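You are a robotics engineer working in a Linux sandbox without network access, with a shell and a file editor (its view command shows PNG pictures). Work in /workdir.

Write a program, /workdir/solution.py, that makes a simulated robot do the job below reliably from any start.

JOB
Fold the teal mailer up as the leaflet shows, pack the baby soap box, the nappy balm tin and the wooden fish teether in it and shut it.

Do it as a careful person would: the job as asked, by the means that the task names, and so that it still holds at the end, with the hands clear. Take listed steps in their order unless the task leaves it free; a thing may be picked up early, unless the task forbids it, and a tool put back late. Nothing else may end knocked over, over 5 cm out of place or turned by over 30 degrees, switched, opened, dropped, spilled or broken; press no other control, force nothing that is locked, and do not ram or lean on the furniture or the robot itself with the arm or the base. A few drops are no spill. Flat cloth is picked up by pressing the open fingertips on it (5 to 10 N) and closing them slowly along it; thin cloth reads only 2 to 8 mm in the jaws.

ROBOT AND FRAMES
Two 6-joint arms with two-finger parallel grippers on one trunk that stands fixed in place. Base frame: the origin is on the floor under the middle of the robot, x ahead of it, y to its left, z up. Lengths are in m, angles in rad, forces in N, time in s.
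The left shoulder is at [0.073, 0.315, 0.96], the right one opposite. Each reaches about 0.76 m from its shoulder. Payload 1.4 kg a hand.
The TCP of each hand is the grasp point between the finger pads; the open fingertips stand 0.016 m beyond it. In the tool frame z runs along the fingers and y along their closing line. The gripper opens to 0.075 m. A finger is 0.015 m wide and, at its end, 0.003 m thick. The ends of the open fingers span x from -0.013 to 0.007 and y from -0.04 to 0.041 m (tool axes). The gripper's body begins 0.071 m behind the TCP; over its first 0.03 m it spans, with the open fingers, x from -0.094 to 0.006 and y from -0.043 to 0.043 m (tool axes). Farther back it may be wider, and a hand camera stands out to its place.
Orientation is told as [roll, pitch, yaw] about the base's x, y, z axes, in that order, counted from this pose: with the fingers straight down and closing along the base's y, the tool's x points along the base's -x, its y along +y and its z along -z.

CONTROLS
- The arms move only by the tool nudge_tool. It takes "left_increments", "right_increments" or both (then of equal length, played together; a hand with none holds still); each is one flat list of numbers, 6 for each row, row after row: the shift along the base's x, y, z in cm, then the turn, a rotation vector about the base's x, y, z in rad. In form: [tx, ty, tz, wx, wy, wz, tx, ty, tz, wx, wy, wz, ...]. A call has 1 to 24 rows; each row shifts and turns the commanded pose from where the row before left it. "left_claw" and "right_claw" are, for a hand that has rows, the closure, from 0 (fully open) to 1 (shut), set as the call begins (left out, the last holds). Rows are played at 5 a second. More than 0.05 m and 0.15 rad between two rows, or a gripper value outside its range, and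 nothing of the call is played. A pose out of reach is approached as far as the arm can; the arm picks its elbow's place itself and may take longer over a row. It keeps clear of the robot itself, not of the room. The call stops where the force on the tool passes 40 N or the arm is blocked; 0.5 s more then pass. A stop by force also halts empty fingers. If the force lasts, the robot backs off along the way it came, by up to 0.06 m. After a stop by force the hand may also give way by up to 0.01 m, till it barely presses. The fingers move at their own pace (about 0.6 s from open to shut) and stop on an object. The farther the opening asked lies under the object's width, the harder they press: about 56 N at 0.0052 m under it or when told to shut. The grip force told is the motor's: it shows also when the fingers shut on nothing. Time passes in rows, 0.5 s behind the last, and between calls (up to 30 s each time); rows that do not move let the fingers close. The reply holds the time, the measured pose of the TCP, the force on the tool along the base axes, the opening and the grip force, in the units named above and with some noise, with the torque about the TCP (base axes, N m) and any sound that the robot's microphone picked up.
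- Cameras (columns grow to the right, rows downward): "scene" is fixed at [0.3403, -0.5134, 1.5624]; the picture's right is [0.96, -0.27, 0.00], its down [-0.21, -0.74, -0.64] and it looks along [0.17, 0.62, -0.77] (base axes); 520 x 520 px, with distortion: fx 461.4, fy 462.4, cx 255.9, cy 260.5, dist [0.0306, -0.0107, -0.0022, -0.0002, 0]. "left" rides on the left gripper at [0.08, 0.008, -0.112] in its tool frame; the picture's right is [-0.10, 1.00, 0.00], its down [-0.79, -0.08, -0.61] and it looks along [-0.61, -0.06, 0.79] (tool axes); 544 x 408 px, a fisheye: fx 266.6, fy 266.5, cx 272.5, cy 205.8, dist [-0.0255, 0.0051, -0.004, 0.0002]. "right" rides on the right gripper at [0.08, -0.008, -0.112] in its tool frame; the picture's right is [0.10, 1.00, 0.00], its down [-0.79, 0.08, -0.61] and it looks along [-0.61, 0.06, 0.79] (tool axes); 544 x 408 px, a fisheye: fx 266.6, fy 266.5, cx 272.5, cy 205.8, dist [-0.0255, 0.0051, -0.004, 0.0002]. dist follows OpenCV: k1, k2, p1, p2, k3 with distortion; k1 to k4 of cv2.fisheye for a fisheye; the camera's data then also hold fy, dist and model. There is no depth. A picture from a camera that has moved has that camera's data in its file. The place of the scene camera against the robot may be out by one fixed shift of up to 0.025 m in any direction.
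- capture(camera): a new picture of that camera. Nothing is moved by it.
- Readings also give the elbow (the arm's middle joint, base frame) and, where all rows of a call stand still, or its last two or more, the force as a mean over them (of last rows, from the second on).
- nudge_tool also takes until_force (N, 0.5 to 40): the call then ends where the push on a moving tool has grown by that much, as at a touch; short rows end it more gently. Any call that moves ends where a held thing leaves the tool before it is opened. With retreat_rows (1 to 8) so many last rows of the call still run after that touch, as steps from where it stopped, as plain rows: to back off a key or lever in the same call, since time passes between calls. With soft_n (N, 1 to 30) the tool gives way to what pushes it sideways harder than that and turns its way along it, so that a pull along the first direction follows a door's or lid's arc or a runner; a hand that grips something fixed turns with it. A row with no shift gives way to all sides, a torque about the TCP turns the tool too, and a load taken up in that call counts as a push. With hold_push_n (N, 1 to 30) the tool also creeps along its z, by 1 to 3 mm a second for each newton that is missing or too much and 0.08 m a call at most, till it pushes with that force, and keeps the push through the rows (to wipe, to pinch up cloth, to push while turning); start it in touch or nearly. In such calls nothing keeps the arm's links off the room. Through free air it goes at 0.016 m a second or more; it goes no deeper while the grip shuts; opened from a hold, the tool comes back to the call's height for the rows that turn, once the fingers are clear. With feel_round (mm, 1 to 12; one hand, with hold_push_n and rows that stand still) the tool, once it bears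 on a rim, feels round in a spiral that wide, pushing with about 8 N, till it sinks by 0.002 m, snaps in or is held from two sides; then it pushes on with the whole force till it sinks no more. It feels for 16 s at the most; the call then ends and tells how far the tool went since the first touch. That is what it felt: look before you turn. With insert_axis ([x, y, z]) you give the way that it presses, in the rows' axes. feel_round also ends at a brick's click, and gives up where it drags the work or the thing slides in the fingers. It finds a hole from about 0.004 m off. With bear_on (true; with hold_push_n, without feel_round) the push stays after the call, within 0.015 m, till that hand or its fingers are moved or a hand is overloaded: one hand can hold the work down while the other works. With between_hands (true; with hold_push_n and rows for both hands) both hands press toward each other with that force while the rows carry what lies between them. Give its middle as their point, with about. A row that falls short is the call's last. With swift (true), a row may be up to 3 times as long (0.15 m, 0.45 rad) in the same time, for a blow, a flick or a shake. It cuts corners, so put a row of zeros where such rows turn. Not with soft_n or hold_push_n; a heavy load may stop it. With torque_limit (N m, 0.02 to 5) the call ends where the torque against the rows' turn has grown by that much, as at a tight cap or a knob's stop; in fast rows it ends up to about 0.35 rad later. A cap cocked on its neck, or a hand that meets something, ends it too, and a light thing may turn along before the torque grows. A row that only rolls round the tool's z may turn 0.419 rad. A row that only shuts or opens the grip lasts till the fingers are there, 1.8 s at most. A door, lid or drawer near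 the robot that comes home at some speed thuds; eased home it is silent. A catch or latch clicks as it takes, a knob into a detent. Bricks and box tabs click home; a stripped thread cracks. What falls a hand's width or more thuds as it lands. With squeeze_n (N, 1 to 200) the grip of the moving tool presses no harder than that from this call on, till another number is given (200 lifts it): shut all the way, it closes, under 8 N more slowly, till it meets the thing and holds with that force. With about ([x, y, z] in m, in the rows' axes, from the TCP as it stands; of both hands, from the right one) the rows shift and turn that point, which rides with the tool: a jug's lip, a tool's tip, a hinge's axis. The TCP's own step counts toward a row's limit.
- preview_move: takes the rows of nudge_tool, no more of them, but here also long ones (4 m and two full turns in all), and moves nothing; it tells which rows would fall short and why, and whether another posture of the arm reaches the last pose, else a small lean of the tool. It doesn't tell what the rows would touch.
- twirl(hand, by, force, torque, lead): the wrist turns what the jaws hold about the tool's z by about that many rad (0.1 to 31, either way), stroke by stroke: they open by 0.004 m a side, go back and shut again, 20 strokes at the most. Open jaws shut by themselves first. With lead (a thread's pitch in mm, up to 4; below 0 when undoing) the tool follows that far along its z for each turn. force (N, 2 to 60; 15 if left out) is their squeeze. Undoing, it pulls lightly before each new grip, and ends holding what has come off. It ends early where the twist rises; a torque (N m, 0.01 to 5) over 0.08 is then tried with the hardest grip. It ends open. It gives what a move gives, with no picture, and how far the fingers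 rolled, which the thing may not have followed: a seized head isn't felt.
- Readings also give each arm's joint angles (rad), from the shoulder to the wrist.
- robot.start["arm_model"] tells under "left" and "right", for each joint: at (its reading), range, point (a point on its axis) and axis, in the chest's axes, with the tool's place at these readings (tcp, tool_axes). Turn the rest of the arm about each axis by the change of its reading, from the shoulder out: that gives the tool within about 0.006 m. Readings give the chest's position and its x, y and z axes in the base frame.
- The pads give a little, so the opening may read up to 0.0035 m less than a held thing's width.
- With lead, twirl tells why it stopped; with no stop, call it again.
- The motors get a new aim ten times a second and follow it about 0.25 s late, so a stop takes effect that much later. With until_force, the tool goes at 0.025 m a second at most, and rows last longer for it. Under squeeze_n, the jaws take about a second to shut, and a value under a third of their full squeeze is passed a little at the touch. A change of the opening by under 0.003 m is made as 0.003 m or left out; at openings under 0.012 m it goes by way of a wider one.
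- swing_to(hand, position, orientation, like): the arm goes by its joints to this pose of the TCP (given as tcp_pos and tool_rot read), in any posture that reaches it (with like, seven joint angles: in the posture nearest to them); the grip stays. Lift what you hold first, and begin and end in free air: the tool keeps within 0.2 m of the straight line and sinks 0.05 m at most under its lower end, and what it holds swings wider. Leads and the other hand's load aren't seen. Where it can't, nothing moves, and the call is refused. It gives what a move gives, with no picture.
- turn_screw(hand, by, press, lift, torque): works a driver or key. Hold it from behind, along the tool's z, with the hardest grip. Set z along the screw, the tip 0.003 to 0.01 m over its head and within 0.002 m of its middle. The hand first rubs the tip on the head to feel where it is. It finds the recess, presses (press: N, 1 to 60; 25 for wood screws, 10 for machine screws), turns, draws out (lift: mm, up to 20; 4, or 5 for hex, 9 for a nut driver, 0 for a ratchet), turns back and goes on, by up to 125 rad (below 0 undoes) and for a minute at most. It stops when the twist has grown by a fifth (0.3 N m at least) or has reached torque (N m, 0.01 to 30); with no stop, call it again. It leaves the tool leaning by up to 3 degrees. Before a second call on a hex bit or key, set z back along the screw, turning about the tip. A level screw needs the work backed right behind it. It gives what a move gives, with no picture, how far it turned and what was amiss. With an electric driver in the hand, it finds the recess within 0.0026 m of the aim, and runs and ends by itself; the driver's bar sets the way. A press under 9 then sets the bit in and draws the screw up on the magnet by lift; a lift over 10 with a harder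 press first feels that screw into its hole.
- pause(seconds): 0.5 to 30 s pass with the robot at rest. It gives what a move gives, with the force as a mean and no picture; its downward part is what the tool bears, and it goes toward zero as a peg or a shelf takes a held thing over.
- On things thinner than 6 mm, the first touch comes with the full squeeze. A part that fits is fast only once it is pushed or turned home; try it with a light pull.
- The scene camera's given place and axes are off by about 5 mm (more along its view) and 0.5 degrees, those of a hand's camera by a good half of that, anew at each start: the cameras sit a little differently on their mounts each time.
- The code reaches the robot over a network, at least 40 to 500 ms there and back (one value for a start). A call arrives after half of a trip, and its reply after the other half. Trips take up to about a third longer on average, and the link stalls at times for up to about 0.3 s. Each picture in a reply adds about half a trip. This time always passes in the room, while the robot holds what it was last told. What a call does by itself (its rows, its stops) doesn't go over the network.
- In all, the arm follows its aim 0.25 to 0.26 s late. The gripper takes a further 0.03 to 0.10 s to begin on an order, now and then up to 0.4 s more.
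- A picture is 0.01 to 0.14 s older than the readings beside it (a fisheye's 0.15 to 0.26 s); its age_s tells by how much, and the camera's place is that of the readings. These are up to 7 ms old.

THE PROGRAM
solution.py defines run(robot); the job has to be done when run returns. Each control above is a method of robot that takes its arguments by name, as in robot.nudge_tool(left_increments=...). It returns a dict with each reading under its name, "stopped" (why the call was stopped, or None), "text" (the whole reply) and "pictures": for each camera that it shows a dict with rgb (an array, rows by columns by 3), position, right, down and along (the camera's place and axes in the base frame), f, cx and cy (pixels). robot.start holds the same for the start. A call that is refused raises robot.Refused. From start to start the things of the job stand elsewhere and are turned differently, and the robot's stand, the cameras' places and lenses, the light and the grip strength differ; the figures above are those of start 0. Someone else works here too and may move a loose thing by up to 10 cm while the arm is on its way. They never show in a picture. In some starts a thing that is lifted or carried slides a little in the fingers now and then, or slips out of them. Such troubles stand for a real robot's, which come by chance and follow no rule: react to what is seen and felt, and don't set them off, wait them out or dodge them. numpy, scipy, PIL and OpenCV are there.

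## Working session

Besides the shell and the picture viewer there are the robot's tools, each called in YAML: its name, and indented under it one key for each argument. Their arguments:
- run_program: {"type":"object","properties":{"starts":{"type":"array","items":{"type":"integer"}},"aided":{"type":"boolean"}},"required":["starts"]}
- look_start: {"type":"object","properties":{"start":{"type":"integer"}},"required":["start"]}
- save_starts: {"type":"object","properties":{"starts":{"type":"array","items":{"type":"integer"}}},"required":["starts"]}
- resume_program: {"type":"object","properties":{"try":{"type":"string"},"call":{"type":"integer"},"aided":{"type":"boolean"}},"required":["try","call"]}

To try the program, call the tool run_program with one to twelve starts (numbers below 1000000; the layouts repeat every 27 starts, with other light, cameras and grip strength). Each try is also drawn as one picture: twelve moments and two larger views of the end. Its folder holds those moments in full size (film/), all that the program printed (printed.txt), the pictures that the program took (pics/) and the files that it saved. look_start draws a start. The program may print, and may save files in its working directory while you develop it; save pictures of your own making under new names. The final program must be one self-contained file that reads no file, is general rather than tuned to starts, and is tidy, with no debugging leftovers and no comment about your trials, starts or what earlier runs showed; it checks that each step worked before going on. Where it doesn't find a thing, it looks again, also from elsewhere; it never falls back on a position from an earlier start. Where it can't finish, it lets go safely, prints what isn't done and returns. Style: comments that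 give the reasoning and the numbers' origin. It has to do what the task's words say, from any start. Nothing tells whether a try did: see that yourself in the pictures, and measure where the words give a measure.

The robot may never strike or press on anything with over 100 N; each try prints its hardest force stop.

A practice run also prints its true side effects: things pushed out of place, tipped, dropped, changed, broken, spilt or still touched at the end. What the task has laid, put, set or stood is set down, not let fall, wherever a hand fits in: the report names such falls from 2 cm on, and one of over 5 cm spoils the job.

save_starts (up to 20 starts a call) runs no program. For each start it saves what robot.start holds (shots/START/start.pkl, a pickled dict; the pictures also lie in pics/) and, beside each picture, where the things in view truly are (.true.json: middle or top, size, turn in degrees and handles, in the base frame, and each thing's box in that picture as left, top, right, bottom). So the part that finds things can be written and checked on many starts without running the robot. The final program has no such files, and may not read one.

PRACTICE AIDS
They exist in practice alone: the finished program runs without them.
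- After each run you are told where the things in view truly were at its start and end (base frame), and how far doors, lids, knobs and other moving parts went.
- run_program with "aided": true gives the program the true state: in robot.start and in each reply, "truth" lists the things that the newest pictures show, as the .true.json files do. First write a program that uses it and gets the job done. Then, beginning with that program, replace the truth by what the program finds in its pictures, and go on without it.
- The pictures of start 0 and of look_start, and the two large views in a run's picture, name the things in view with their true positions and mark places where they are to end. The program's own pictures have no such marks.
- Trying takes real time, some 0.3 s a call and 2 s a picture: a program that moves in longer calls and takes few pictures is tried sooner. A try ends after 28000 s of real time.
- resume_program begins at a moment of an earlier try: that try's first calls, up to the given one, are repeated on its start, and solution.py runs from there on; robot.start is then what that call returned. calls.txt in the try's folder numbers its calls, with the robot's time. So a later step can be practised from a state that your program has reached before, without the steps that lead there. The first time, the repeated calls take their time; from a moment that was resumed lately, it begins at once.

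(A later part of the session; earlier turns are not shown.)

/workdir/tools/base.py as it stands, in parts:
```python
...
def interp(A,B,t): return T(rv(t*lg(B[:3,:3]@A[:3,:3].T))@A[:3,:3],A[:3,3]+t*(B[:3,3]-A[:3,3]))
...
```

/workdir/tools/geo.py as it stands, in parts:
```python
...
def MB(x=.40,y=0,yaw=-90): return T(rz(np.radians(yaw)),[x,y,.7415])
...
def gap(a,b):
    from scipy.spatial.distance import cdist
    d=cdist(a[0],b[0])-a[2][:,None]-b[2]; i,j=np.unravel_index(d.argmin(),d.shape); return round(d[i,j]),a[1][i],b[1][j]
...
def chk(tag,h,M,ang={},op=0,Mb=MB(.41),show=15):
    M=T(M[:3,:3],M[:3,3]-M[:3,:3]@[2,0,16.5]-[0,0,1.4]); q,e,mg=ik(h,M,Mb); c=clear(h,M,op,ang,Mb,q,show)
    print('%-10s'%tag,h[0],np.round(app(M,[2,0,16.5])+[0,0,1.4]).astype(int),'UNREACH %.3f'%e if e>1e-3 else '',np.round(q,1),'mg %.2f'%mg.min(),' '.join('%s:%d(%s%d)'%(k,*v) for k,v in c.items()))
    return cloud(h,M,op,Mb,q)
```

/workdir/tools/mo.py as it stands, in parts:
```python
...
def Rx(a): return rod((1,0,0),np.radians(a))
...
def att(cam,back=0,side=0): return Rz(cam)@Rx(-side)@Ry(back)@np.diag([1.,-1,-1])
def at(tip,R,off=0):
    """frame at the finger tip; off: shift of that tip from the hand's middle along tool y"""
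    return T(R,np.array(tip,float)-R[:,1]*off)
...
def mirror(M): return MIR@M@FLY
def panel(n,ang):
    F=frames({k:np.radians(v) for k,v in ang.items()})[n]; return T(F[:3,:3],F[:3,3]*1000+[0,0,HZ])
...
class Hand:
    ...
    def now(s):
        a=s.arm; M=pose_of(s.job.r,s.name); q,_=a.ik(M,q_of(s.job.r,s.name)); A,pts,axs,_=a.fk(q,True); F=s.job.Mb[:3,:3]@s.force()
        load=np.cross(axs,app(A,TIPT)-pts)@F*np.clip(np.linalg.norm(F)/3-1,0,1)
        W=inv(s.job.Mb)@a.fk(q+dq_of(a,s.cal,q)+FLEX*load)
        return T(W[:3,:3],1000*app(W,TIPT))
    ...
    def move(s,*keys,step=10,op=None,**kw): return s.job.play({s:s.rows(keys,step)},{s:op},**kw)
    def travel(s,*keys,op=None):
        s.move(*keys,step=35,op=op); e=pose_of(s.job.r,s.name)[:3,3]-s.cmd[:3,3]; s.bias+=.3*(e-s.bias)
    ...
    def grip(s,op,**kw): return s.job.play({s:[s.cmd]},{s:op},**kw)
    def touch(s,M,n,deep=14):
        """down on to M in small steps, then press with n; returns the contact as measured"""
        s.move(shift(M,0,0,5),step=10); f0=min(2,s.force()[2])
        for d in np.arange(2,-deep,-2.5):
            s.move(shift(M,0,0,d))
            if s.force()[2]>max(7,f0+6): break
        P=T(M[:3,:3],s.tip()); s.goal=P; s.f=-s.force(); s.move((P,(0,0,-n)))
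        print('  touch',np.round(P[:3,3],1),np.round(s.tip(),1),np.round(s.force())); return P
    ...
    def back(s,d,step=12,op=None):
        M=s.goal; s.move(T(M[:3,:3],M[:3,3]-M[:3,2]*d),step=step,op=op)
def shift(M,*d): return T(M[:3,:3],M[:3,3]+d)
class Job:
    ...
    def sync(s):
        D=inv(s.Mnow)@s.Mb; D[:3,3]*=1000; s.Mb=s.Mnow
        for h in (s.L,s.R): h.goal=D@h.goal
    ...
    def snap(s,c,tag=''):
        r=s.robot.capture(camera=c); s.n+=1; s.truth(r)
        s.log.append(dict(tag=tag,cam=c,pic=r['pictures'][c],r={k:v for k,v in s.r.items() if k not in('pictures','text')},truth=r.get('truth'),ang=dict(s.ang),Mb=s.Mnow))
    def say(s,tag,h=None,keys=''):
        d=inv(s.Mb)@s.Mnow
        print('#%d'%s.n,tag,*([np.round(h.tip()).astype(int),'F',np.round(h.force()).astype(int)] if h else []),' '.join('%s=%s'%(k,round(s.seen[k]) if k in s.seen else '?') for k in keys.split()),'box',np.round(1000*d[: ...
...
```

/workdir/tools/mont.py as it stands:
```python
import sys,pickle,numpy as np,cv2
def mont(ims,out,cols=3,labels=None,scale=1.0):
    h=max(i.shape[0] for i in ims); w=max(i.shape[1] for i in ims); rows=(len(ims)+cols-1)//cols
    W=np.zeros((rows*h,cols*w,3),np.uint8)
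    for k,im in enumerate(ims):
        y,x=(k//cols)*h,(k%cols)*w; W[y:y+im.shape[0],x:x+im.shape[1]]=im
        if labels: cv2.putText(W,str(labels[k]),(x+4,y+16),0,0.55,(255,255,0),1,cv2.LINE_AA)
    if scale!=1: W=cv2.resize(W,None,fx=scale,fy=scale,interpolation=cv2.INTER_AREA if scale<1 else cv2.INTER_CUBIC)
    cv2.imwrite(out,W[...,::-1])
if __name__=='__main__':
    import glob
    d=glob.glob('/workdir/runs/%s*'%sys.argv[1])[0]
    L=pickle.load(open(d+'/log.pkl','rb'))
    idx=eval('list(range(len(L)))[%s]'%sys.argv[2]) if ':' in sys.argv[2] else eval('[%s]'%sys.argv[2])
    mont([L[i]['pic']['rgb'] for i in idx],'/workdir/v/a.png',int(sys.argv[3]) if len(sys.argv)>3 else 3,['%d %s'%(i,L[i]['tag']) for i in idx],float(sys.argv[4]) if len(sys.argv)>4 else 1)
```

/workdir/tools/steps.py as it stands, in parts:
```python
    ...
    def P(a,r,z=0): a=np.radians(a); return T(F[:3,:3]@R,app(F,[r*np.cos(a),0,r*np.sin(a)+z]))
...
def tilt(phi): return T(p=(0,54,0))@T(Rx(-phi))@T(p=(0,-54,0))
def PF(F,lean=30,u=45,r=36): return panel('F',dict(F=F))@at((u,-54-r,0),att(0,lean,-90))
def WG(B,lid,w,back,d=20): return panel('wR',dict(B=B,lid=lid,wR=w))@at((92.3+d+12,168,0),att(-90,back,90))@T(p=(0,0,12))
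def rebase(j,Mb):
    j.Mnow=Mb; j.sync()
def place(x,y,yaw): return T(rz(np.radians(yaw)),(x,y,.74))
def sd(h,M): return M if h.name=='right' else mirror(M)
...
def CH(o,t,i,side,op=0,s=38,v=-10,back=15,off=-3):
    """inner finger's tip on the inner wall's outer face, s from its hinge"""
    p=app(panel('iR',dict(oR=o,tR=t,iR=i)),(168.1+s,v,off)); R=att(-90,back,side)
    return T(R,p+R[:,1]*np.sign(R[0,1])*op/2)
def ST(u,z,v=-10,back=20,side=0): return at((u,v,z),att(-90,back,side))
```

```bash
cd /workdir; cat > solution.py <<'E'
import sys; sys.path.insert(0,'/workdir/tools')
from steps import *
@guarded
def run(j,L,R):
    j.snap('scene'); j.sync(); h=L; g=R; S=lambda M: sd(h,M); K='F B eFL eBL oL tL iL'
    r=38.8; P=g.now(); u=P[0,3]; Hd=lambda ph: T(PF(90,r=r,u=u)[:3,:3],app(tilt(ph),PF(90,r=r,u=u)[:3,3]))
    h.travel(S(at((250,-30,60),att(-90,10,45)))); h.move(S(at((240,-30,7),att(-90,10,45))))
    g.move(Hd(0),Hd(10),Hd(20)); j.snap('scene'); j.snap('left','tilted'); j.say('tilted',g,K)
    h.move(S(at((208,-30,7),att(-90,10,45)))); j.say('under',h,K)
    h.move(S(at((208,-30,17),att(-90,10,45)))); g.move(Hd(10),(Hd(0),(0,0,-10))); j.snap('scene'); j.say('flat',g,K)
    h.move(S(CH(25,0,0,45,v=-20)),S(CH(40,0,0,40))); j.snap('scene'); j.say('40',h,K)
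    h.move(S(CH(55,0,0,30,44)),op=44,step=7); j.snap('scene'); j.say('55',h,K)
    h.move(S(CH(75,0,0,25,44)),S(CH(92,0,0,20,44))); j.snap('scene'); j.snap('left','90'); j.say('90',h,K)
    h.move(S(CH(92,25,0,15,44)),S(CH(92,50,0,10,44))); j.snap('scene'); j.say('t50',h,K)
    h.move(S(CH(92,70,0,5,44)),S(CH(90,90,0,0,44))); j.snap('scene'); j.snap('left','t90'); j.say('t90',h,K)
    h.move(S(CH(90,90,30,0,44))); j.snap('scene'); j.say('i30',h,K)
    h.move(S(ST(83,25))); j.snap('scene'); j.snap('left','down'); j.say('down',h,K)
    h.move(S(ST(91,23)),op=27,step=4); j.snap('scene'); j.say('27',h,K)
    h.move(S(ST(100,22)),op=0,step=4); j.snap('scene'); j.snap('left','shut'); j.say('shut',h,K); print(j.r['left_opening'])
E
```

```text
(no output)
```

resume_program:
  try: "048_start9"
  call: 152
  aided: true

```text
start 9: the program ran to its end; ended at 224 s after 32 calls; force stops 0; side effects: gift mailer front is still touched; gift mailer left side is still touched; gift mailer left inner is still touched; picture: runs/049_start9/film.png
truly, at the start (base frame, m): teal mailer middle [0.333, 0.003, 0.741], turned -91.0 degrees; baby soap box middle [0.469, 0.451, 0.749], turned 64.0 degrees; teal mailer inside top [0.337, 0.003, 0.743], turned -91.0 degrees; nappy balm tin middle [0.491, 0.267, 0.749], turned -99.0 degrees; wooden fish teether middle [0.286, -0.413, 0.749], turned 152.0 degrees; teal mailer right outer wall middle [0.33, -0.13, 0.741], turned to -0.0 degrees (shut 90.0, open 0.0); teal mailer right wall top middle [0.329, -0.162, 0.741], turned to 0.0 degrees (shut 90.0, open 0.0); teal mailer right front ear middle [0.249, -0.119, 0.741], turned to -0.0 degrees (shut 90.0, open 0.0); teal mailer right back ear middle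 [0.412, -0.123, 0.741], turned to 0.0 degrees (shut 90.0, open 0.0); teal mailer right inner wall middle [0.329, -0.194, 0.741], turned to 0.0 degrees (shut 90.0, open 0.0); teal mailer front wall middle [0.25, 0.005, 0.741], turned to 0.0 degrees (shut 90.0, open 0.0); teal mailer back wall middle [0.416, 0.001, 0.741], turned to -0.0 degrees (shut 90.0, open 0.0); teal mailer left wall top middle [0.337, 0.167, 0.741], turned to 0.0 degrees (shut 90.0, open 0.0); teal mailer left outer wall middle [0.336, 0.135, 0.741], turned to -0.0 degrees (shut 90.0, open 0.0); teal mailer left front ear middle [0.254, 0.128, 0.741], turned to -0.0 degrees (shut 90.0, open 0.0); teal mailer left inner wall middle [0.338, 0.199, 0.741], turned to 0.0 degrees (shut 90.0, open 0.0)
truly, at the end (base frame, m): teal mailer middle [0.432, -0.021, 0.741], turned -92.0 degrees; baby soap box middle [0.469, 0.451, 0.749], turned 64.0 degrees; teal mailer inside top [0.436, -0.021, 0.743], turned -92.0 degrees; nappy balm tin middle [0.491, 0.268, 0.749], turned -99.0 degrees; wooden fish teether middle [0.286, -0.413, 0.749], turned 152.0 degrees; teal mailer left inner wall middle [0.434, 0.062, 0.783], turned to 112.6 degrees (shut 90.0, open 0.0); teal mailer left front ear middle [0.404, 0.08, 0.77], turned to 89.4 degrees (shut 90.0, open 0.0); teal mailer left wall top middle [0.435, 0.081, 0.803], turned to 30.4 degrees (shut 90.0, open 0.0); teal mailer left outer wall middle [0.435, 0.082, 0.771], turned to 89.5 degrees (shut 90.0, open 0.0); teal mailer front wall middle [0.377, -0.02, 0.77], turned to 88.4 degrees (shut 90.0, open 0.0); teal mailer left back ear middle [0.482, 0.077, 0.777], turned to 89.6 degrees (shut 90.0, open 0.0); teal mailer right front ear middle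 [0.374, -0.143, 0.769], turned to 0.0 degrees (shut 90.0, open 0.0); teal mailer right outer wall middle [0.428, -0.154, 0.742], turned to 0.6 degrees (shut 90.0, open 0.0); teal mailer back wall middle [0.5, -0.023, 0.767], turned to 59.8 degrees (shut 90.0, open 0.0); teal mailer right wall top middle [0.427, -0.186, 0.742], turned to -0.0 degrees (shut 90.0, open 0.0); teal mailer left lid wing middle [0.559, 0.088, 0.825], turned to 0.1 degrees (shut 90.0, open 0.0)
truly, parts that move: teal mailer right outer wall turns from 90 (shut) to 0 (open) degrees: -0 at the start, -0 to 0.7 on the way, 0.6 at the end; teal mailer right wall top turns from 90 (shut) to 0 (open) degrees: 0 at the start, 0 to 0 on the way, -0 at the end; teal mailer right front ear turns from 90 (shut) to 0 (open) degrees: -0 at the start, -0 to -0 on the way, 0 at the end; teal mailer right back ear turns from 90 (shut) to 0 (open) degrees: 0 at the start, -1.1 to 0 on the way, -1.1 at the end; teal mailer right inner wall turns from 90 (shut) to 0 (open) degrees: 0 at the start, 0 to 0 on the way, -0 at the end; teal mailer front wall turns from 90 (shut) to 0 (open) degrees: 0 at the start, 0 to 88.5 on the way, 88.4 at the end; teal mailer back wall turns from 90 (shut) to 0 (open) degrees: -0 at the start, -0 to 60.4 on the way, 59.8 at the end; teal mailer left wall top turns from 90 (shut) to 0 (open) degrees: 0 at the start, 0 to 51.2 on the way, 30.4 at the end
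state 193.9_0.4621_0.1345_0.8557_0.3640_-0.0494_0.7999.pkl 0.0002 193.9
#6 tilted [ 30 -33  76] F [ 1 -2  0] F=70 B=56 eFL=82 eBL=? oL=0 tL=0 iL=0 box [-3 18] 0
#7 under [-211  -30    5] F [-2  0  0] F=72 B=56 eFL=82 eBL=85 oL=1 tL=0 iL=0 box [ 3 18] -1
#10 flat [ 37 -50  40] F [ 3  0 10] F=88 B=56 eFL=82 eBL=85 oL=8 tL=5 iL=5 box [8 7] -2
#12 40 [-186  -15   61] F [-2 -1 -1] F=88 B=56 eFL=82 eBL=85 oL=29 tL=11 iL=10 box [8 7] -2
#14 55 [-185  -14   70] F [-2  0 -1] F=88 B=56 eFL=84 eBL=85 oL=46 tL=9 iL=8 box [8 7] -2
#17 90 [-125  -13   97] F [-1 -2 -1] F=88 B=56 eFL=89 eBL=85 oL=82 tL=7 iL=6 box [8 7] -2
#19 t50 [-93 -12  86] F [-3 -4  1] F=88 B=56 eFL=90 eBL=92 oL=90 tL=31 iL=14 box [8 7] -2
#22 t90 [-81 -11  66] F [-3 -3  4] F=88 B=56 eFL=90 eBL=96 oL=90 tL=51 iL=36 box [8 7] -2
#24 i30 [-82 -10  50] F [-1 -1  6] F=88 B=57 eFL=90 eBL=92 oL=90 tL=30 iL=88 box [8 7] -2
#27 down [-73  -6  39] F [-2 -2 19] F=88 B=57 eFL=90 eBL=91 oL=90 tL=26 iL=101 box [8 7] -2
#29 27 [-81  -5  35] F [-1 -3 17] F=88 B=58 eFL=89 eBL=89 oL=89 tL=26 iL=112 box [8 7] -2
#32 shut [-83  -3  36] F [ 1 -3 20] F=88 B=60 eFL=89 eBL=90 oL=89 tL=30 iL=113 box [8 7] -2
0.0287
calls 32 {'F': 88, 'B': 60, 'lid': -21, 'eBR': -1, 'wR': 7, 'eFL': 89, 'eBL': 90, 'oL': 89, 'tL': 30, 'iL': 113}
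```

```bash
cd /workdir; python3 tools/mont.py 049 2,7,10,13,15,16 3 0.9
```

```text
(no output)
```

View /workdir/v/a.png

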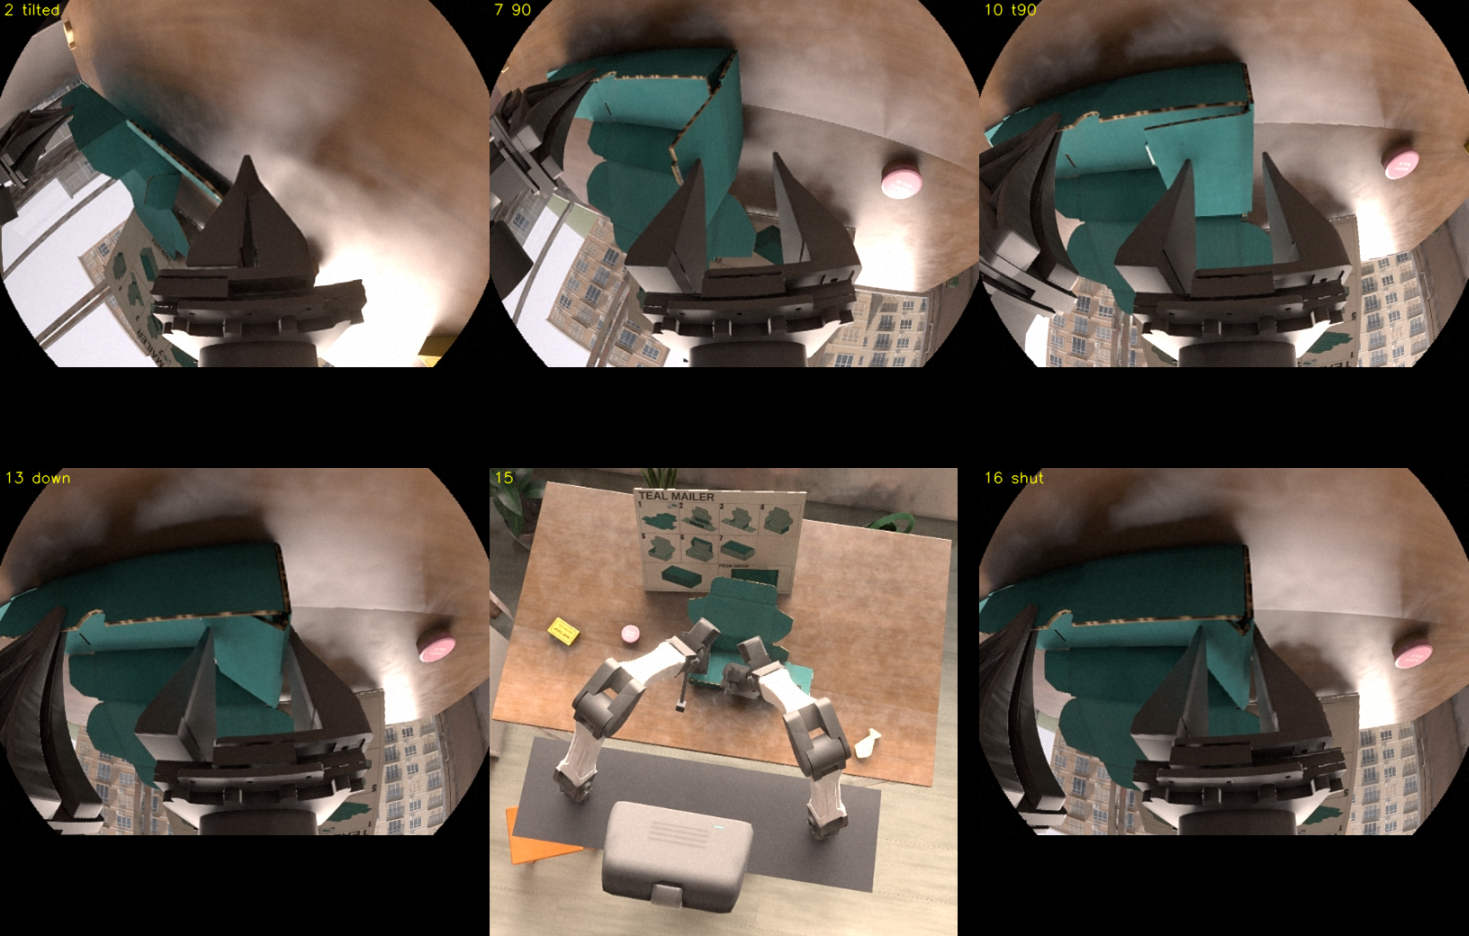

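```bash
cd /workdir; cat runs/033_start9/solution.py; echo; cat runs/045_start9/solution.py; cat runs/045_start9/printed.txt | cut -c1-200; echo; cat runs/036_start9/solution.py; cat runs/036_start9/printed.txt | cut -c1-200
```

```text
import sys; sys.path.insert(0,'/workdir/tools')
from steps import *
@guarded
def run(j,L,R):
    F=frame(92.3,172,0); A=att(-90,17,45)
    R.travel(polar(F,30,70,A)); P=R.touch(polar(F,0,57,A),2); F[2,3]=P[2,3]
    R.move((polar(F,0,44,A),(0,0,-1)),step=4); j.say('under',R,'wR')
    R.move(*[polar(F,a,r,A) for a,r in ((15,41),(30,39),(50,37),(75,36),(98,36))],step=5); j.say('top',R,'wR')
    R.move(*[polar(F,a,r,A) for a,r in ((70,36),(40,38),(35,70))],step=8); j.snap('right','wing'); j.say('wing',R,'wR')
    L.move(shift(L.goal,0,0,30)); H=at((-62,-28,4),att(212,35)); L.travel(shift(H,0,0,30)); L.touch(H,22); j.snap('scene','hold'); j.sync(); j.snap('left','hold')
    w=j.ang['wR']
    def G(B,lid,w,back,d=22): return panel('wR',dict(B=B,lid=lid,wR=w))@at((92.3+d,168,0),att(-90,back,90))
    R.travel(G(0,0,w,17,65),op=20); j.snap('right','fork'); R.move(G(0,0,w,17),step=6); j.say('fork',R,'wR'); R.grip(7); j.snap('right','forked')
    for k in ((15,0,w,14),(30,0,42,7),(50,0,38,-7),(70,0,32,-20),(90,0,25,-30)):
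        R.move(G(*k),step=8); j.say('up%d'%k[0],R,'B lid wR')
    j.snap('right','up'); j.snap('scene','up'); R.grip(0); print(j.r['right_opening'],j.r['right_finger_force'])
    for k in ((110,-15,10,-30),(135,-40,0,-30),(150,-55,-5,-30),(160,-65,-10,-30)):
        R.move(G(*k),step=6); j.say('over%d'%k[0],R,'B lid wR')
    j.snap('right','over'); j.snap('scene','over'); j.snap('left','over')
    R.move(G(135,-50,-5,-30),G(110,-38,0,-30),step=8); R.grip(30); j.say('open',R,'B lid wR'); R.move(G(100,-35,0,-20,75)); j.snap('scene','end'); j.snap('right','end'); j.say('end',R,'B lid wR wL tuck'); R.grip(0)

import sys; sys.path.insert(0,'/workdir/tools')
from steps import *
@guarded
def run(j,L,R):
    w=j.ang['wR']
    L.move(shift(L.goal,0,0,25)); H=at((-20,-38,4),att(180,15,45)); L.travel(shift(H,0,0,25)); L.touch(H,22); j.snap('scene'); j.sync()
    R.move(WG(0,0,w,17)); R.grip(0); f=np.zeros(3); du=0
    for k in ((18,-3,44,17),(38,-12,40,14),(58,-24,34,5),(80,-35,26,-8),(100,-42,16,-18),(120,-47,4,-24),(138,-50,-8,-26),(142,-52,-20,-26)):
        f=R.follow(shift(WG(*k),du,0,0),f); f[0]=0; du+=.25*R.force()[0]*(abs(R.force()[0])>3); j.snap('scene','up'); j.say('up%d'%k[0],R,'B lid wR'); print('   e',np.round(R.e),'f',np.round(f),round(du))
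    R.move((shift(WG(120,-42,-10,-26),du,0,0),f/2),shift(WG(100,-34,0,-22),du,0,0),shift(WG(82,-26,0,-17),du,0,0),step=10)
    R.grip(25); M=R.goal; R.move(T(M[:3,:3],M[:3,3]+(40,-12,12)),step=12); R.travel(at((220,20,150),att(-70,10,40)),op=50); j.snap('scene'); j.sync(); j.say('open',R,'B lid wR eBR')
    A=att(180,15,45); L.move(shift(L.goal,0,0,10)); L.move(at((0,30,11),A),step=20); L.move(at((0,50+70,11),A),step=8); L.move(at((0,100,20),A)); j.snap('scene'); j.say('pushed',L,'B'); j.sync()
    def lidp(phi,off): return T(A,(tilt(phi)@panel('lid',dict(B=j.ang['B'],lid=j.ang['lid']))@[0,165,off,1])[:3])
    L.travel(at((0,30,70),A),lidp(0,25)); L.move(lidp(0,2),lidp(10,2),lidp(22,2),step=6); j.snap('scene','tip'); j.snap('left','tip'); j.say('tipped',L,'B lid F')
    R.travel(at((150,-100,150),att(0,25,-20)))
    def K(back,lean,el):
        E=tilt(20)@[45,-112.6,1.4,1]; Rr=att(0,lean,el-90); return T(Rr,E[:3]+Rr[:,2]*(25-back))
    R.travel(K(50,30,48)); j.snap('right','prefork'); R.move(K(0,30,48)); j.snap('right','fork'); R.grip(0); print(j.r['right_opening']); j.snap('right','pinch'); j.snap('scene','pinch'); j.say('pinch',R,'B lid F')
state 76.8_0.3336_0.0696_0.7599_0.5418_-0.1164_0.7828.pkl 0.0004 76.8
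  touch [-17.6 -29.8   7.1] [-17.5 -31.7   5.8] [-1. -2. 22.]
#14 up18 [111 166  45] F [-2  6 -3] B=12 lid=3 wR=45 box [0 0] 0
   e [-4. -3.  4.] f [ 0. -1.  1.] 0
#16 up38 [112 154  69] F [-3  6 -7] B=23 lid=-2 wR=43 box [0 0] 0
   e [-4. -7.  6.] f [ 0. -2.  3.] 0
#18 up58 [112 136  87] F [-2  4 -7] B=35 lid=-4 wR=37 box [0 0] 0
   e [ -3. -10.   5.] f [ 0. -5.  4.] 0
#20 up80 [116 111 101] F [ 2  7 -5] B=52 lid=-6 wR=30 box [0 0] 0
   e [ -5. -15.   3.] f [ 0. -7.  5.] 0
#22 up100 [118  84 107] F [ 6  9 -1] B=73 lid=-10 wR=19 box [-1 -1] 0
   e [ -6. -17.  -1.] f [  0. -10.   4.] 1
#24 up120 [119  47 108] F [9 6 2] B=103 lid=-26 wR=6 box [-2 -1] 0
   e [-4. -8. -7.] f [  0. -12.   1.] 4
#26 up138 [118  14  95] F [9 6 0] B=133 lid=-44 wR=-7 box [-3 -2] 0
   e [-1.  2. -4.] f [  0. -11.  -0.] 6
#28 up142 [117  16  93] F [2 5 5] B=136 lid=-45 wR=-19 box [-3 -2] 0
   e [ 1. -0. -5.] f [  0. -11.  -2.] 6
  unreachable right [139.  85. 108.] [ 0.01  1.1   1.06  1.54  0.29 -1.55] 0.003
  unreachable right [149.  82. 111.] [-0.01  1.11  1.05  1.54  0.3  -1.61] 0.021
  unreachable right [159.  79. 114.] [-0.03  1.11  1.04  1.54  0.32 -1.67] 0.037
#33 open [222  23 150] F [ 1  2 -1] B=68 lid=-21 wR=7 eBR=? box [0 0] 0
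#38 pushed [  0 102  20] F [ 2  2 -2] B=65 box [-12  65] -17
#42 tipped [ -2 145  63] F [ 0 -4  1] B=63 lid=-20 F=? box [0 3] 0
0.0024
#50 pinch [ 30 -84  48] F [ 1 -1  3] B=52 lid=-21 F=36 box [-1  0] -1
calls 50 {'F': 36, 'B': 52, 'lid': -21, 'eBR': -1, 'oR': 1, 'wR': 7, 'eBL': -1}

import sys; sys.path.insert(0,'/workdir/tools')
from steps import *
@guarded
def run(j,L,R):
    w=j.ang['wR']
    L.move(shift(L.goal,0,0,25)); H=at((-30,-40,4),att(180,15,45)); L.travel(shift(H,0,0,25)); L.touch(H,22); j.snap('scene'); j.sync()
    def G(B,lid,w,back,d=20): return panel('wR',dict(B=B,lid=lid,wR=w))@at((92.3+d+12,168,0),att(-90,back,90))@T(p=(0,0,12))
    R.move(G(0,0,w,17)); R.grip(0); j.say('pinch',R,'wR'); print(j.r['right_opening'],j.r['right_finger_force']); f=np.zeros(3)
    for k in ((18,-3,44,17),(38,-12,40,14),(58,-24,34,5),(80,-35,26,-8),(100,-42,18,-20),(120,-47,8,-28),(140,-52,0,-32),(158,-58,-10,-32),(158,-58,-20,-32)):
        f=R.follow(G(*k),f); j.snap('scene','up'); j.say('up%d'%k[0],R,'B lid wR'); print('   e',np.round(R.e),'f',np.round(f))
    j.snap('right','over'); j.snap('left','over')
    R.move((G(130,-45,-10,-30),f/2),G(100,-32,0,-25),G(84,-25,0,-20),step=10); R.grip(25); j.snap('scene','open'); j.say('open',R,'B lid wR'); R.back(55); R.grip(0); j.snap('right','set');j.say('set',R,'B lid wR')
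state 76.8_0.3336_0.0696_0.7599_0.5418_-0.1164_0.7828.pkl 0.0004 76.8
  touch [-27.3 -33.8   7.5] [-27.1 -35.    6.1] [ 0.  0. 21.]
#11 pinch [106 171  18] F [ 1 -2  1] wR=47 box [-1  0] 0
0.0021 53.9
#13 up18 [111 165  44] F [-1  5 -5] B=12 lid=4 wR=45 box [0 0] 0
   e [-4. -2.  5.] f [-0. -1.  1.]
#15 up38 [112 154  72] F [-4  6 -6] B=20 lid=0 wR=42 box [0 0] 0
   e [-4. -7.  3.] f [-1. -2.  2.]
#17 up58 [112 136  89] F [-2  5 -6] B=32 lid=-3 wR=37 box [ 0 -1] 0
   e [ -3. -10.   3.] f [-0. -4.  3.]
#19 up80 [116 112 101] F [ 1  7 -4] B=50 lid=-4 wR=30 box [ 0 -1] 0
   e [ -5. -16.   2.] f [-1. -7.  4.]
#21 up100 [117  80 106] F [ 6  4 -1] B=73 lid=-10 wR=21 box [-2 -1] 0
   e [ -5. -14.  -1.] f [ -2. -10.   3.]
#23 up120 [116  52 110] F [13  9  7] B=98 lid=-20 wR=10 box [-4 -1] 1
   e [ -2. -15. -10.] f [ -4. -12.  -0.]
#25 up140 [115   9  92] F [12  7  2] B=136 lid=-47 wR=2 box [-8 -2] 0
   e [-1.  2. -4.] f [ -6. -12.  -2.]
#27 up158 [113  -5  85] F [18  5 20] B=148 lid=-46 wR=-8 box [-8 -2] 0
   e [  1.   1. -12.] f [ -7. -10.  -6.]
#29 up158 [112  -3  80] F [14  6 12] B=153 lid=-51 wR=-18 box [-9 -2] 0
   e [ 1.  2. -6.] f [-7. -9. -8.]
#34 open [115  84 104] F [-1 -3  1] B=81 lid=-28 wR=0 box [-9 -2] 0
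  unreachable right [144.  93. 113.] [ 0.01  1.1   1.01  1.54  0.35 -1.55] 0.007
  unreachable right [154.  95. 116.] [-0.01  1.12  0.94  1.54  0.36 -1.61] 0.03
  unreachable right [165.  97. 120.] [-0.03  1.16  0.86  1.54  0.37 -1.66] 0.056
#37 set [166 130 105] F [ 1  4 -1] B=81 lid=-28 wR=0 box [-9 -2] 0
calls 37 {'F': 1, 'B': 81, 'lid': -28, 'eBR': -26, 'eBL': -26}
```

```bash
cd /workdir; sed -n '80,92p' runs/036_start9/calls.txt; cat > /tmp/t.py <<'E'
import sys; sys.path.insert(0,'/workdir/tools')
from geo import *; from steps import *
import geo
for X in (.375,.40):
  for phi in (35,50):
    Mb=MB(X,0,-90); D=T(p=(0,0,20))@tilt(phi); A=dict(B=81,lid=-28,wR=35,eBR=-26,eBL=-26)
    print(X,phi)
    a=chk('wing','right',D@WG(81,-28,35,0),{},3,Mb)
    for lean in (15,30):
      for k in (50,0):
        M=mirror(D@PF(0,lean,45,34+k)); b=chk('fork','left',M,{},50,Mb); W=app(Mb,b[0]/1000); print('    ',gap(a,b),'xmin low',W[W[:,2]<.92,0].min().round(3) if (W[:,2]<.92).any() else '')
E
python3 /tmp/t.py
```

```text
80 103.5 s capture
81 105.0 s nudge_tool
82 105.2 s capture
83 106.5 s nudge_tool
84 106.7 s capture
85 107.1 s capture
86 107.4 s capture
87 110.5 s nudge_tool
88 111.7 s nudge_tool
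89 111.9 s capture
90 114.0 s nudge_tool
91 115.1 s nudge_tool
92 115.3 s capture
0.375 35
wing       r [109 145  91]  [0.1 0.9 1.4 0.4 0.6 0.1] mg 0.61 
fork       l [ -45 -102  131]  [ 1.3  0.1  2.6 -0.2  2.4 -0.6] mg 0.50 
     (267, np.str_('cam'), np.str_('f+1')) xmin low 0.135
fork       l [-45 -62 103]  [ 1.2  0.2  2.6 -0.4  2.3 -0.8] mg 0.49 
     (231, np.str_('cam'), np.str_('f+1')) xmin low 0.153
fork       l [ -45 -102  131]  [ 1.3 -0.1  2.8 -0.6  2.1 -0.9] mg 0.24 
     (271, np.str_('cam'), np.str_('f+1')) xmin low 0.13
fork       l [-45 -62 103]  [ 1.1  0.2  2.8 -0.8  2.  -1. ] mg 0.26 
     (242, np.str_('f+1'), np.str_('f+1')) xmin low 0.153
0.375 50
wing       r [109 160  65]  [0.1 1.2 0.9 0.9 0.6 0.1] mg 0.58 
fork       l [-45 -68 168]  [ 1.1 -0.   2.3  0.3  2.  -0.7] mg 0.76 
     (221, np.str_('arm'), np.str_('f+1')) xmin low 0.241
fork       l [-45 -36 130]  [ 1.   0.1  2.3  0.1  2.  -0.8] mg 0.72 
     (226, np.str_('arm'), np.str_('f+1')) xmin low 0.236
fork       l [-45 -68 168]  [ 1.  -0.2  2.5  0.   1.8 -0.9] mg 0.53 
     (247, np.str_('arm'), np.str_('f+1')) xmin low 0.239
fork       l [-45 -36 130]  [ 0.9 -0.   2.5 -0.2  1.7 -0.9] mg 0.51 
     (242, np.str_('f+1'), np.str_('f+1')) xmin low 0.233
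0.4 35
wing       r [109 145  91]  [0.1 1.  1.3 0.5 0.6 0.1] mg 0.61 
fork       l [ -45 -102  131]  [ 1.3  0.1  2.5 -0.2  2.3 -0.7] mg 0.51 
     (257, np.str_('arm'), np.str_('f+1')) xmin low 0.16
fork       l [-45 -62 103]  [ 1.1  0.3  2.5 -0.5  2.2 -0.9] mg 0.52 
     (231, np.str_('cam'), np.str_('f+1')) xmin low 0.178
fork       l [ -45 -102  131]  [ 1.2 -0.   2.8 -0.6  2.  -0.9] mg 0.27 
     (271, np.str_('cam'), np.str_('f+1')) xmin low 0.155
fork       l [-45 -62 103]  [ 1.   0.2  2.8 -0.9  1.9 -1. ] mg 0.30 
     (242, np.str_('f+1'), np.str_('f+1')) xmin low 0.178
0.4 50
wing       r [109 160  65]  [0.1 1.4 0.5 1.1 0.6 0.1] mg 0.46 
fork       l [-45 -68 168]  [ 1.   0.   2.3  0.2  2.  -0.8] mg 0.80 
     (215, np.str_('arm'), np.str_('f+1')) xmin low 0.266
fork       l [-45 -36 130]  [ 0.9  0.2  2.3  0.   1.9 -0.8] mg 0.77 
     (215, np.str_('arm'), np.str_('f+1')) xmin low 0.261
fork       l [-45 -68 168]  [ 0.9 -0.1  2.5 -0.   1.7 -0.9] mg 0.58 
     (242, np.str_('arm'), np.str_('f+1')) xmin low 0.264
fork       l [-45 -36 130]  [ 0.8  0.   2.5 -0.2  1.6 -1. ] mg 0.57 
     (240, np.str_('arm'), np.str_('f+1')) xmin low 0.258
```

```bash
cd /workdir; cat > solution.py <<'E'
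import sys; sys.path.insert(0,'/workdir/tools')
from steps import *
@guarded
def run(j,L,R):
    j.snap('scene'); j.sync(); K='B lid wR F'
    L.move(shift(L.goal,0,0,12)); L.back(40); L.travel(at((-150,-60,150),att(180,25,20)),op=50)
    def D(phi,z=20): return T(p=(0,0,z*min(1,phi/30)))@tilt(phi)
    R.move(D(15)@WG(81,-28,12,-14),D(30)@WG(81,-28,24,-7),D(45)@WG(81,-28,30,0)); j.snap('scene','tipped'); j.say('tipped',R,K)
    G=lambda k: mirror(D(45)@PF(0,30,45,34+k))
    L.travel(G(55)); j.snap('left','prefork'); L.move(G(0)); j.snap('left','fork'); L.grip(0); print(j.r['left_opening']); j.snap('scene','pinch'); j.say('pinch',L,K)
    R.grip(25); R.back(50); R.travel(at((230,60,150),att(-70,10,40)),op=0); j.snap('scene','free'); j.say('free',L,K)
    rebase(j,place(.41,0,-90)); H=lambda phi,F,z=0,r=36: mirror(shift(tilt(phi)@PF(F,r=r),0,0,z))
    L.move(H(45,0,10),H(35,25,5),H(22,55),H(8,80,3),H(0,90,10)); j.snap('scene','F'); j.say('F',L,K)
    P=L.touch(H(0,90),8); r=P[2,3]-1.4; print('r',r); j.snap('scene'); j.say('down',L,K)
    L.move((H(0,105,r=r),(0,2,-8)),(H(0,118,r=r),(0,4,-8)),step=6); j.say('over',L,K)
    L.move((H(0,90,r=r),(0,0,-10))); j.snap('scene','held'); j.snap('right','held'); j.say('held',L,K+' eBR eBL')
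E
```

```text
(no output)
```

resume_program:
  try: "036_start9"
  call: 87
  aided: true

```text
start 9: the program ran to its end; ended at 148 s after 32 calls; force stops 0; side effects: none; picture: runs/050_start9/film.png
truly, at the start (base frame, m): teal mailer middle [0.333, 0.003, 0.741], turned -91.0 degrees; baby soap box middle [0.469, 0.451, 0.749], turned 64.0 degrees; teal mailer inside top [0.337, 0.003, 0.743], turned -91.0 degrees; nappy balm tin middle [0.491, 0.267, 0.749], turned -99.0 degrees; wooden fish teether middle [0.286, -0.413, 0.749], turned 152.0 degrees; teal mailer right outer wall middle [0.33, -0.13, 0.741], turned to -0.0 degrees (shut 90.0, open 0.0); teal mailer right wall top middle [0.329, -0.162, 0.741], turned to 0.0 degrees (shut 90.0, open 0.0); teal mailer right front ear middle [0.249, -0.119, 0.741], turned to -0.0 degrees (shut 90.0, open 0.0); teal mailer right back ear middle [0.412, -0.123, 0.741], turned to 0.0 degrees (shut 90.0, open 0.0); teal mailer right inner wall middle [0.329, -0.194, 0.741], turned to 0.0 degrees (shut 90.0, open 0.0); teal mailer front wall middle [0.25, 0.005, 0.741], turned to 0.0 degrees (shut 90.0, open 0.0); teal mailer back wall middle [0.416, 0.001, 0.741], turned to -0.0 degrees (shut 90.0, open 0.0); teal mailer left wall top middle [0.337, 0.167, 0.741], turned to 0.0 degrees (shut 90.0, open 0.0); teal mailer left outer wall middle [0.336, 0.135, 0.741], turned to -0.0 degrees (shut 90.0, open 0.0); teal mailer left front ear middle [0.254, 0.128, 0.741], turned to -0.0 degrees (shut 90.0, open 0.0); teal mailer left inner wall middle [0.338, 0.199, 0.741], turned to 0.0 degrees (shut 90.0, open 0.0)
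truly, at the end (base frame, m): teal mailer middle [0.436, 0.064, 0.746], turned -111.0 degrees; baby soap box middle [0.469, 0.451, 0.749], turned 64.0 degrees; teal mailer inside top [0.439, 0.062, 0.748], turned -111.0 degrees; nappy balm tin middle [0.523, 0.293, 0.749], turned -54.0 degrees; wooden fish teether middle [0.286, -0.413, 0.749], turned 152.0 degrees; teal mailer front wall middle [0.358, 0.094, 0.747], turned to 1.2 degrees (shut 90.0, open 0.0); teal mailer right front ear middle [0.314, -0.022, 0.743], turned to 0.2 degrees (shut 90.0, open 0.0); teal mailer right outer wall middle [0.387, -0.06, 0.742], turned to 1.2 degrees (shut 90.0, open 0.0); teal mailer back wall middle [0.494, 0.04, 0.774], turned to 71.5 degrees (shut 90.0, open 0.0); teal mailer left front ear middle [0.404, 0.209, 0.751], turned to 0.1 degrees (shut 90.0, open 0.0); teal mailer right wall top middle [0.375, -0.09, 0.742], turned to 0.2 degrees (shut 90.0, open 0.0); teal mailer right lid wing middle [0.493, -0.083, 0.837], turned to 5.3 degrees (shut 90.0, open 0.0); teal mailer right back ear middle [0.455, -0.076, 0.766], turned to -17.3 degrees (shut 90.0, open 0.0); teal mailer left outer wall middle [0.484, 0.187, 0.752], turned to 2.7 degrees (shut 90.0, open 0.0); teal mailer right inner wall middle [0.364, -0.119, 0.742], turned to 0.0 degrees (shut 90.0, open 0.0); teal mailer lid middle [0.535, 0.022, 0.839], turned to -24.9 degrees (shut 90.0, open 0.0)
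truly, parts that move: teal mailer right outer wall turns from 90 (shut) to 0 (open) degrees: -0 at the start, -0 to 1.2 on the way, 1.2 at the end; teal mailer right wall top turns from 90 (shut) to 0 (open) degrees: 0 at the start, 0 to 0.2 on the way, 0.2 at the end; teal mailer right front ear turns from 90 (shut) to 0 (open) degrees: -0 at the start, -0 to 0.2 on the way, 0.2 at the end; teal mailer right back ear turns from 90 (shut) to 0 (open) degrees: 0 at the start, -26.3 to 0 on the way, -17.3 at the end; teal mailer right inner wall turns from 90 (shut) to 0 (open) degrees: 0 at the start, 0 to 0 on the way, 0 at the end; teal mailer front wall turns from 90 (shut) to 0 (open) degrees: 0 at the start, 0 to 1.3 on the way, 1.2 at the end; teal mailer back wall turns from 90 (shut) to 0 (open) degrees: -0 at the start, -0 to 86.3 on the way, 71.5 at the end; teal mailer left wall top turns from 90 (shut) to 0 (open) degrees: 0 at the start, 0 to 0 on the way, -0 at the end
state 110.5_0.3166_0.0397_0.7531_0.4569_-0.1267_0.8536.pkl 0.0003 110.5
#6 tipped [109 155  74] F [ 0 -5  1] B=72 lid=-25 wR=24 F=1 box [-50  73] -20
0.0
#12 pinch [-46 -45 121] F [-1 -1  0] B=72 lid=-25 wR=24 F=1 box [-50  73] -20
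#16 free [-46 -45 121] F [-1 -1 -1] B=72 lid=-25 wR=5 F=1 box [-50  67] -21
#18 F [-45 -53  48] F [-1 -3  1] B=72 lid=-25 wR=5 F=1 box [-64  26] -21
  touch [-46.3 -54.   25.4] [-56.2 -63.3  19. ] [-0. -3.  1.]
r 23.993678585241817
#28 down [-56 -63  19] F [ 0 -3  1] B=72 lid=-25 wR=5 F=1 box [-64  26] -21
#29 over [-49 -19  10] F [-2 -4  1] B=72 lid=-25 wR=5 F=1 box [-64  26] -21
#32 held [-58 -64  15] F [ 1  3 -2] B=72 lid=-25 wR=5 F=1 eBR=-17 eBL=? box [-64  26] -21
calls 32 {'F': 1, 'B': 72, 'lid': -25, 'eBR': -17, 'oR': 1, 'wR': 5, 'eBL': -20, 'oL': 3}
```

```bash
cd /workdir; python3 tools/mont.py 050 0,1,2 3 1
```

```text
(no output)
```

View /workdir/v/a.png

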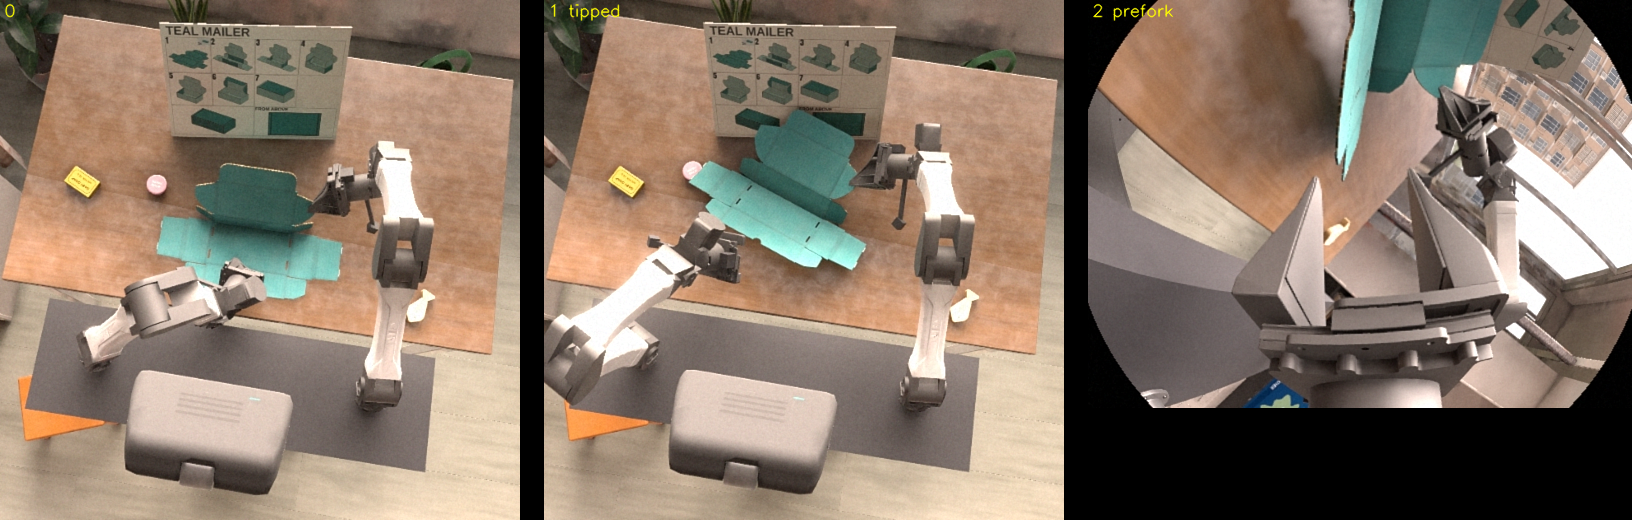

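```bash
cd /workdir; cat > solution.py <<'E'
import sys; sys.path.insert(0,'/workdir/tools')
from steps import *
@guarded
def run(j,L,R):
    j.snap('scene'); j.sync()
    H=at((-50,25,4),att(180,15,0)); L.travel(shift(H,0,0,80),op=0); L.travel(shift(H,0,0,25)); L.touch(H,20); j.snap('scene'); j.sync()
    F=lambda: round(j.ang['F'],1)
    P=lambda a: PF(a,lean=20,r=40)
    def arc(a,b): R.move(*[P(x) for x in np.linspace(a,b,int(abs(a-b)/15)+2)],step=10)
    cur=88
    def free():
        nonlocal cur
        R.grip(36)
        for k in range(4):
            a=F()
            if abs(a-cur)<6: break
            arc(cur,a); cur=a
        j.snap('scene'); return F()
    print('free',free())
    for tg in (54,48,42,36,28,70,80,90,100,115,115,115,130,130):
        R.grip(0); arc(cur,tg); cur=tg; j.snap('scene'); a=F(); print('to',a,'->',free())
E
```

```text
(no output)
```

resume_program:
  try: "046_start9"
  call: 122
  aided: true

```text
start 9: the program ran to its end; ended at 195 s after 40 calls; force stops 0; side effects: gift mailer is still touched; gift mailer front is still touched; picture: runs/051_start9/film.png
truly, at the start (base frame, m): teal mailer middle [0.333, 0.003, 0.741], turned -91.0 degrees; baby soap box middle [0.469, 0.451, 0.749], turned 64.0 degrees; teal mailer inside top [0.337, 0.003, 0.743], turned -91.0 degrees; nappy balm tin middle [0.491, 0.267, 0.749], turned -99.0 degrees; wooden fish teether middle [0.286, -0.413, 0.749], turned 152.0 degrees; teal mailer right outer wall middle [0.33, -0.13, 0.741], turned to -0.0 degrees (shut 90.0, open 0.0); teal mailer right wall top middle [0.329, -0.162, 0.741], turned to 0.0 degrees (shut 90.0, open 0.0); teal mailer right front ear middle [0.249, -0.119, 0.741], turned to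 -0.0 degrees (shut 90.0, open 0.0); teal mailer right back ear middle [0.412, -0.123, 0.741], turned to 0.0 degrees (shut 90.0, open 0.0); teal mailer right inner wall middle [0.329, -0.194, 0.741], turned to 0.0 degrees (shut 90.0, open 0.0); teal mailer front wall middle [0.25, 0.005, 0.741], turned to 0.0 degrees (shut 90.0, open 0.0); teal mailer back wall middle [0.416, 0.001, 0.741], turned to -0.0 degrees (shut 90.0, open 0.0); teal mailer left wall top middle [0.337, 0.167, 0.741], turned to 0.0 degrees (shut 90.0, open 0.0); teal mailer left outer wall middle [0.336, 0.135, 0.741], turned to -0.0 degrees (shut 90.0, open 0.0); teal mailer left front ear middle [0.254, 0.128, 0.741], turned to -0.0 degrees (shut 90.0, open 0.0); teal mailer left inner wall middle [0.338, 0.199, 0.741], turned to 0.0 degrees (shut 90.0, open 0.0)
truly, at the end (base frame, m): teal mailer middle [0.427, -0.012, 0.741], turned -89.0 degrees; baby soap box middle [0.469, 0.451, 0.749], turned 64.0 degrees; teal mailer inside top [0.431, -0.012, 0.743], turned -89.0 degrees; nappy balm tin middle [0.491, 0.268, 0.749], turned -99.0 degrees; wooden fish teether middle [0.286, -0.413, 0.749], turned 152.0 degrees; teal mailer front wall middle [0.349, -0.013, 0.758], turned to 36.0 degrees (shut 90.0, open 0.0); teal mailer back wall middle [0.498, -0.012, 0.765], turned to 52.7 degrees (shut 90.0, open 0.0); teal mailer right front ear middle [0.352, -0.137, 0.758], turned to 0.0 degrees (shut 90.0, open 0.0); teal mailer left back ear middle [0.496, 0.112, 0.763], turned to -1.1 degrees (shut 90.0, open 0.0); teal mailer left outer wall middle [0.425, 0.12, 0.742], turned to 0.4 degrees (shut 90.0, open 0.0); teal mailer left wall top middle [0.425, 0.152, 0.742], turned to -0.0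 degrees (shut 90.0, open 0.0); teal mailer left front ear middle [0.349, 0.11, 0.758], turned to 0.1 degrees (shut 90.0, open 0.0); teal mailer right outer wall middle [0.428, -0.145, 0.742], turned to 0.6 degrees (shut 90.0, open 0.0); teal mailer lid middle [0.56, -0.011, 0.815], turned to -20.8 degrees (shut 90.0, open 0.0); teal mailer left lid wing middle [0.559, 0.102, 0.816], turned to 0.1 degrees (shut 90.0, open 0.0); teal mailer left inner wall middle [0.424, 0.184, 0.742], turned to -0.0 degrees (shut 90.0, open 0.0)
truly, parts that move: teal mailer right outer wall turns from 90 (shut) to 0 (open) degrees: -0 at the start, -0 to 0.8 on the way, 0.6 at the end; teal mailer right wall top turns from 90 (shut) to 0 (open) degrees: 0 at the start, 0 to 0 on the way, -0 at the end; teal mailer right front ear turns from 90 (shut) to 0 (open) degrees: -0 at the start, -0 to -0 on the way, 0 at the end; teal mailer right back ear turns from 90 (shut) to 0 (open) degrees: 0 at the start, -1.1 to 0 on the way, -1.1 at the end; teal mailer right inner wall turns from 90 (shut) to 0 (open) degrees: 0 at the start, 0 to 0 on the way, -0 at the end; teal mailer front wall turns from 90 (shut) to 0 (open) degrees: 0 at the start, 0 to 88.2 on the way, 36 at the end; teal mailer back wall turns from 90 (shut) to 0 (open) degrees: -0 at the start, -0 to 52.7 on the way, 52.7 at the end; teal mailer left wall top turns from 90 (shut) to 0 (open) degrees: 0 at the start, 0 to 0 on the way, -0 at the end
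state 157.8_0.4615_0.1905_0.9274_0.3656_-0.0486_0.8003.pkl 0.0003 157.8
  touch [-49.2  26.8   4.1] [-48.7  27.2   5.2] [ 1.  1. 22.]
free 59.5
to 54.8 -> 54.7
to 48.8 -> 48.8
to 42.7 -> 45.8
to 36.6 -> 45.8
  ! ["right hand out of reach, approached as far as the arm can: row 5 (row 5: the arm would meet the robot's body; short by 0.004 m and 0.07 rad)"]
ABORT at [('solution.py', 21), ('solution.py', 9)]
calls 40 {'F': 36, 'B': 53, 'lid': -21, 'eBR': -1, 'wR': 7, 'eBL': -1}
```

```bash
cd /workdir; cat > solution.py <<'E'
import sys; sys.path.insert(0,'/workdir/tools')
from steps import *
@guarded
def run(j,L,R):
    j.snap('scene'); j.sync(); K='B lid wR F'
    R.move(WG(81,-28,20,-14),WG(81,-28,45,-5)); R.grip(25); R.back(45); R.travel(at((190,-30,190),att(0,25,-20)),op=64); j.snap('scene'); j.sync(); j.say('free',R,K)
    def D(phi,pv=72): return T(p=(0,pv,0))@T(Rx(-phi))@T(p=(0,-pv,0))
    A=att(180,15,45); A2=att(180,25,20)
    def lidp(phi,off,A,B=76,lid=-28): return T(A,(D(phi)@panel('lid',dict(B=B,lid=lid))@[0,185,off,1])[:3])
    L.move(shift(L.goal,0,0,12)); L.travel(at((0,20,90),A),lidp(0,35,A)); L.move(*[lidp(p,3,interp(T(A),T(A2),p/45)[:3,:3]) for p in (0,10,20,30,45)],step=8); j.snap('scene','tip'); j.say('tipped',L,K)
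    print([ (t['centre'],t['tilt']) for t in j.log[-1]['truth'] if t['name']=='teal mailer'])
    G=lambda k: D(45)@PF(0,30,45,32+k)
    R.travel(G(60)); j.snap('right','prefork'); R.move(G(0)); j.snap('right','fork'); R.grip(0); print(j.r['right_opening']); j.snap('scene','pinch'); j.say('pinch',R,K)
    if j.r['right_opening']<.001: return
    L.back(50); L.travel(at((-200,30,200),att(200,20,20))); j.snap('scene','free'); j.say('free',R,K)
    rebase(j,place(.41,0,-90)); H=lambda phi,F,z=0,r=36: shift(tilt(phi)@PF(F,r=r),0,0,z)
    R.move(H(45,0,15),H(35,25,10),H(22,55,5),H(8,80,5),H(0,90,12)); j.snap('scene','F'); j.say('F',R,K)
    P=R.touch(H(0,90),8); r=P[2,3]-1.4; print('r',r); j.snap('scene'); j.say('down',R,K)
    R.move((H(0,105,r=r),(0,2,-8)),(H(0,118,r=r),(0,4,-8)),step=6); j.say('over',R,K)
    R.move((H(0,90,r=r),(0,0,-10))); j.snap('scene','held'); j.snap('left','held'); j.say('held',R,K+' eBR eBL')
E
```

```text
(no output)
```

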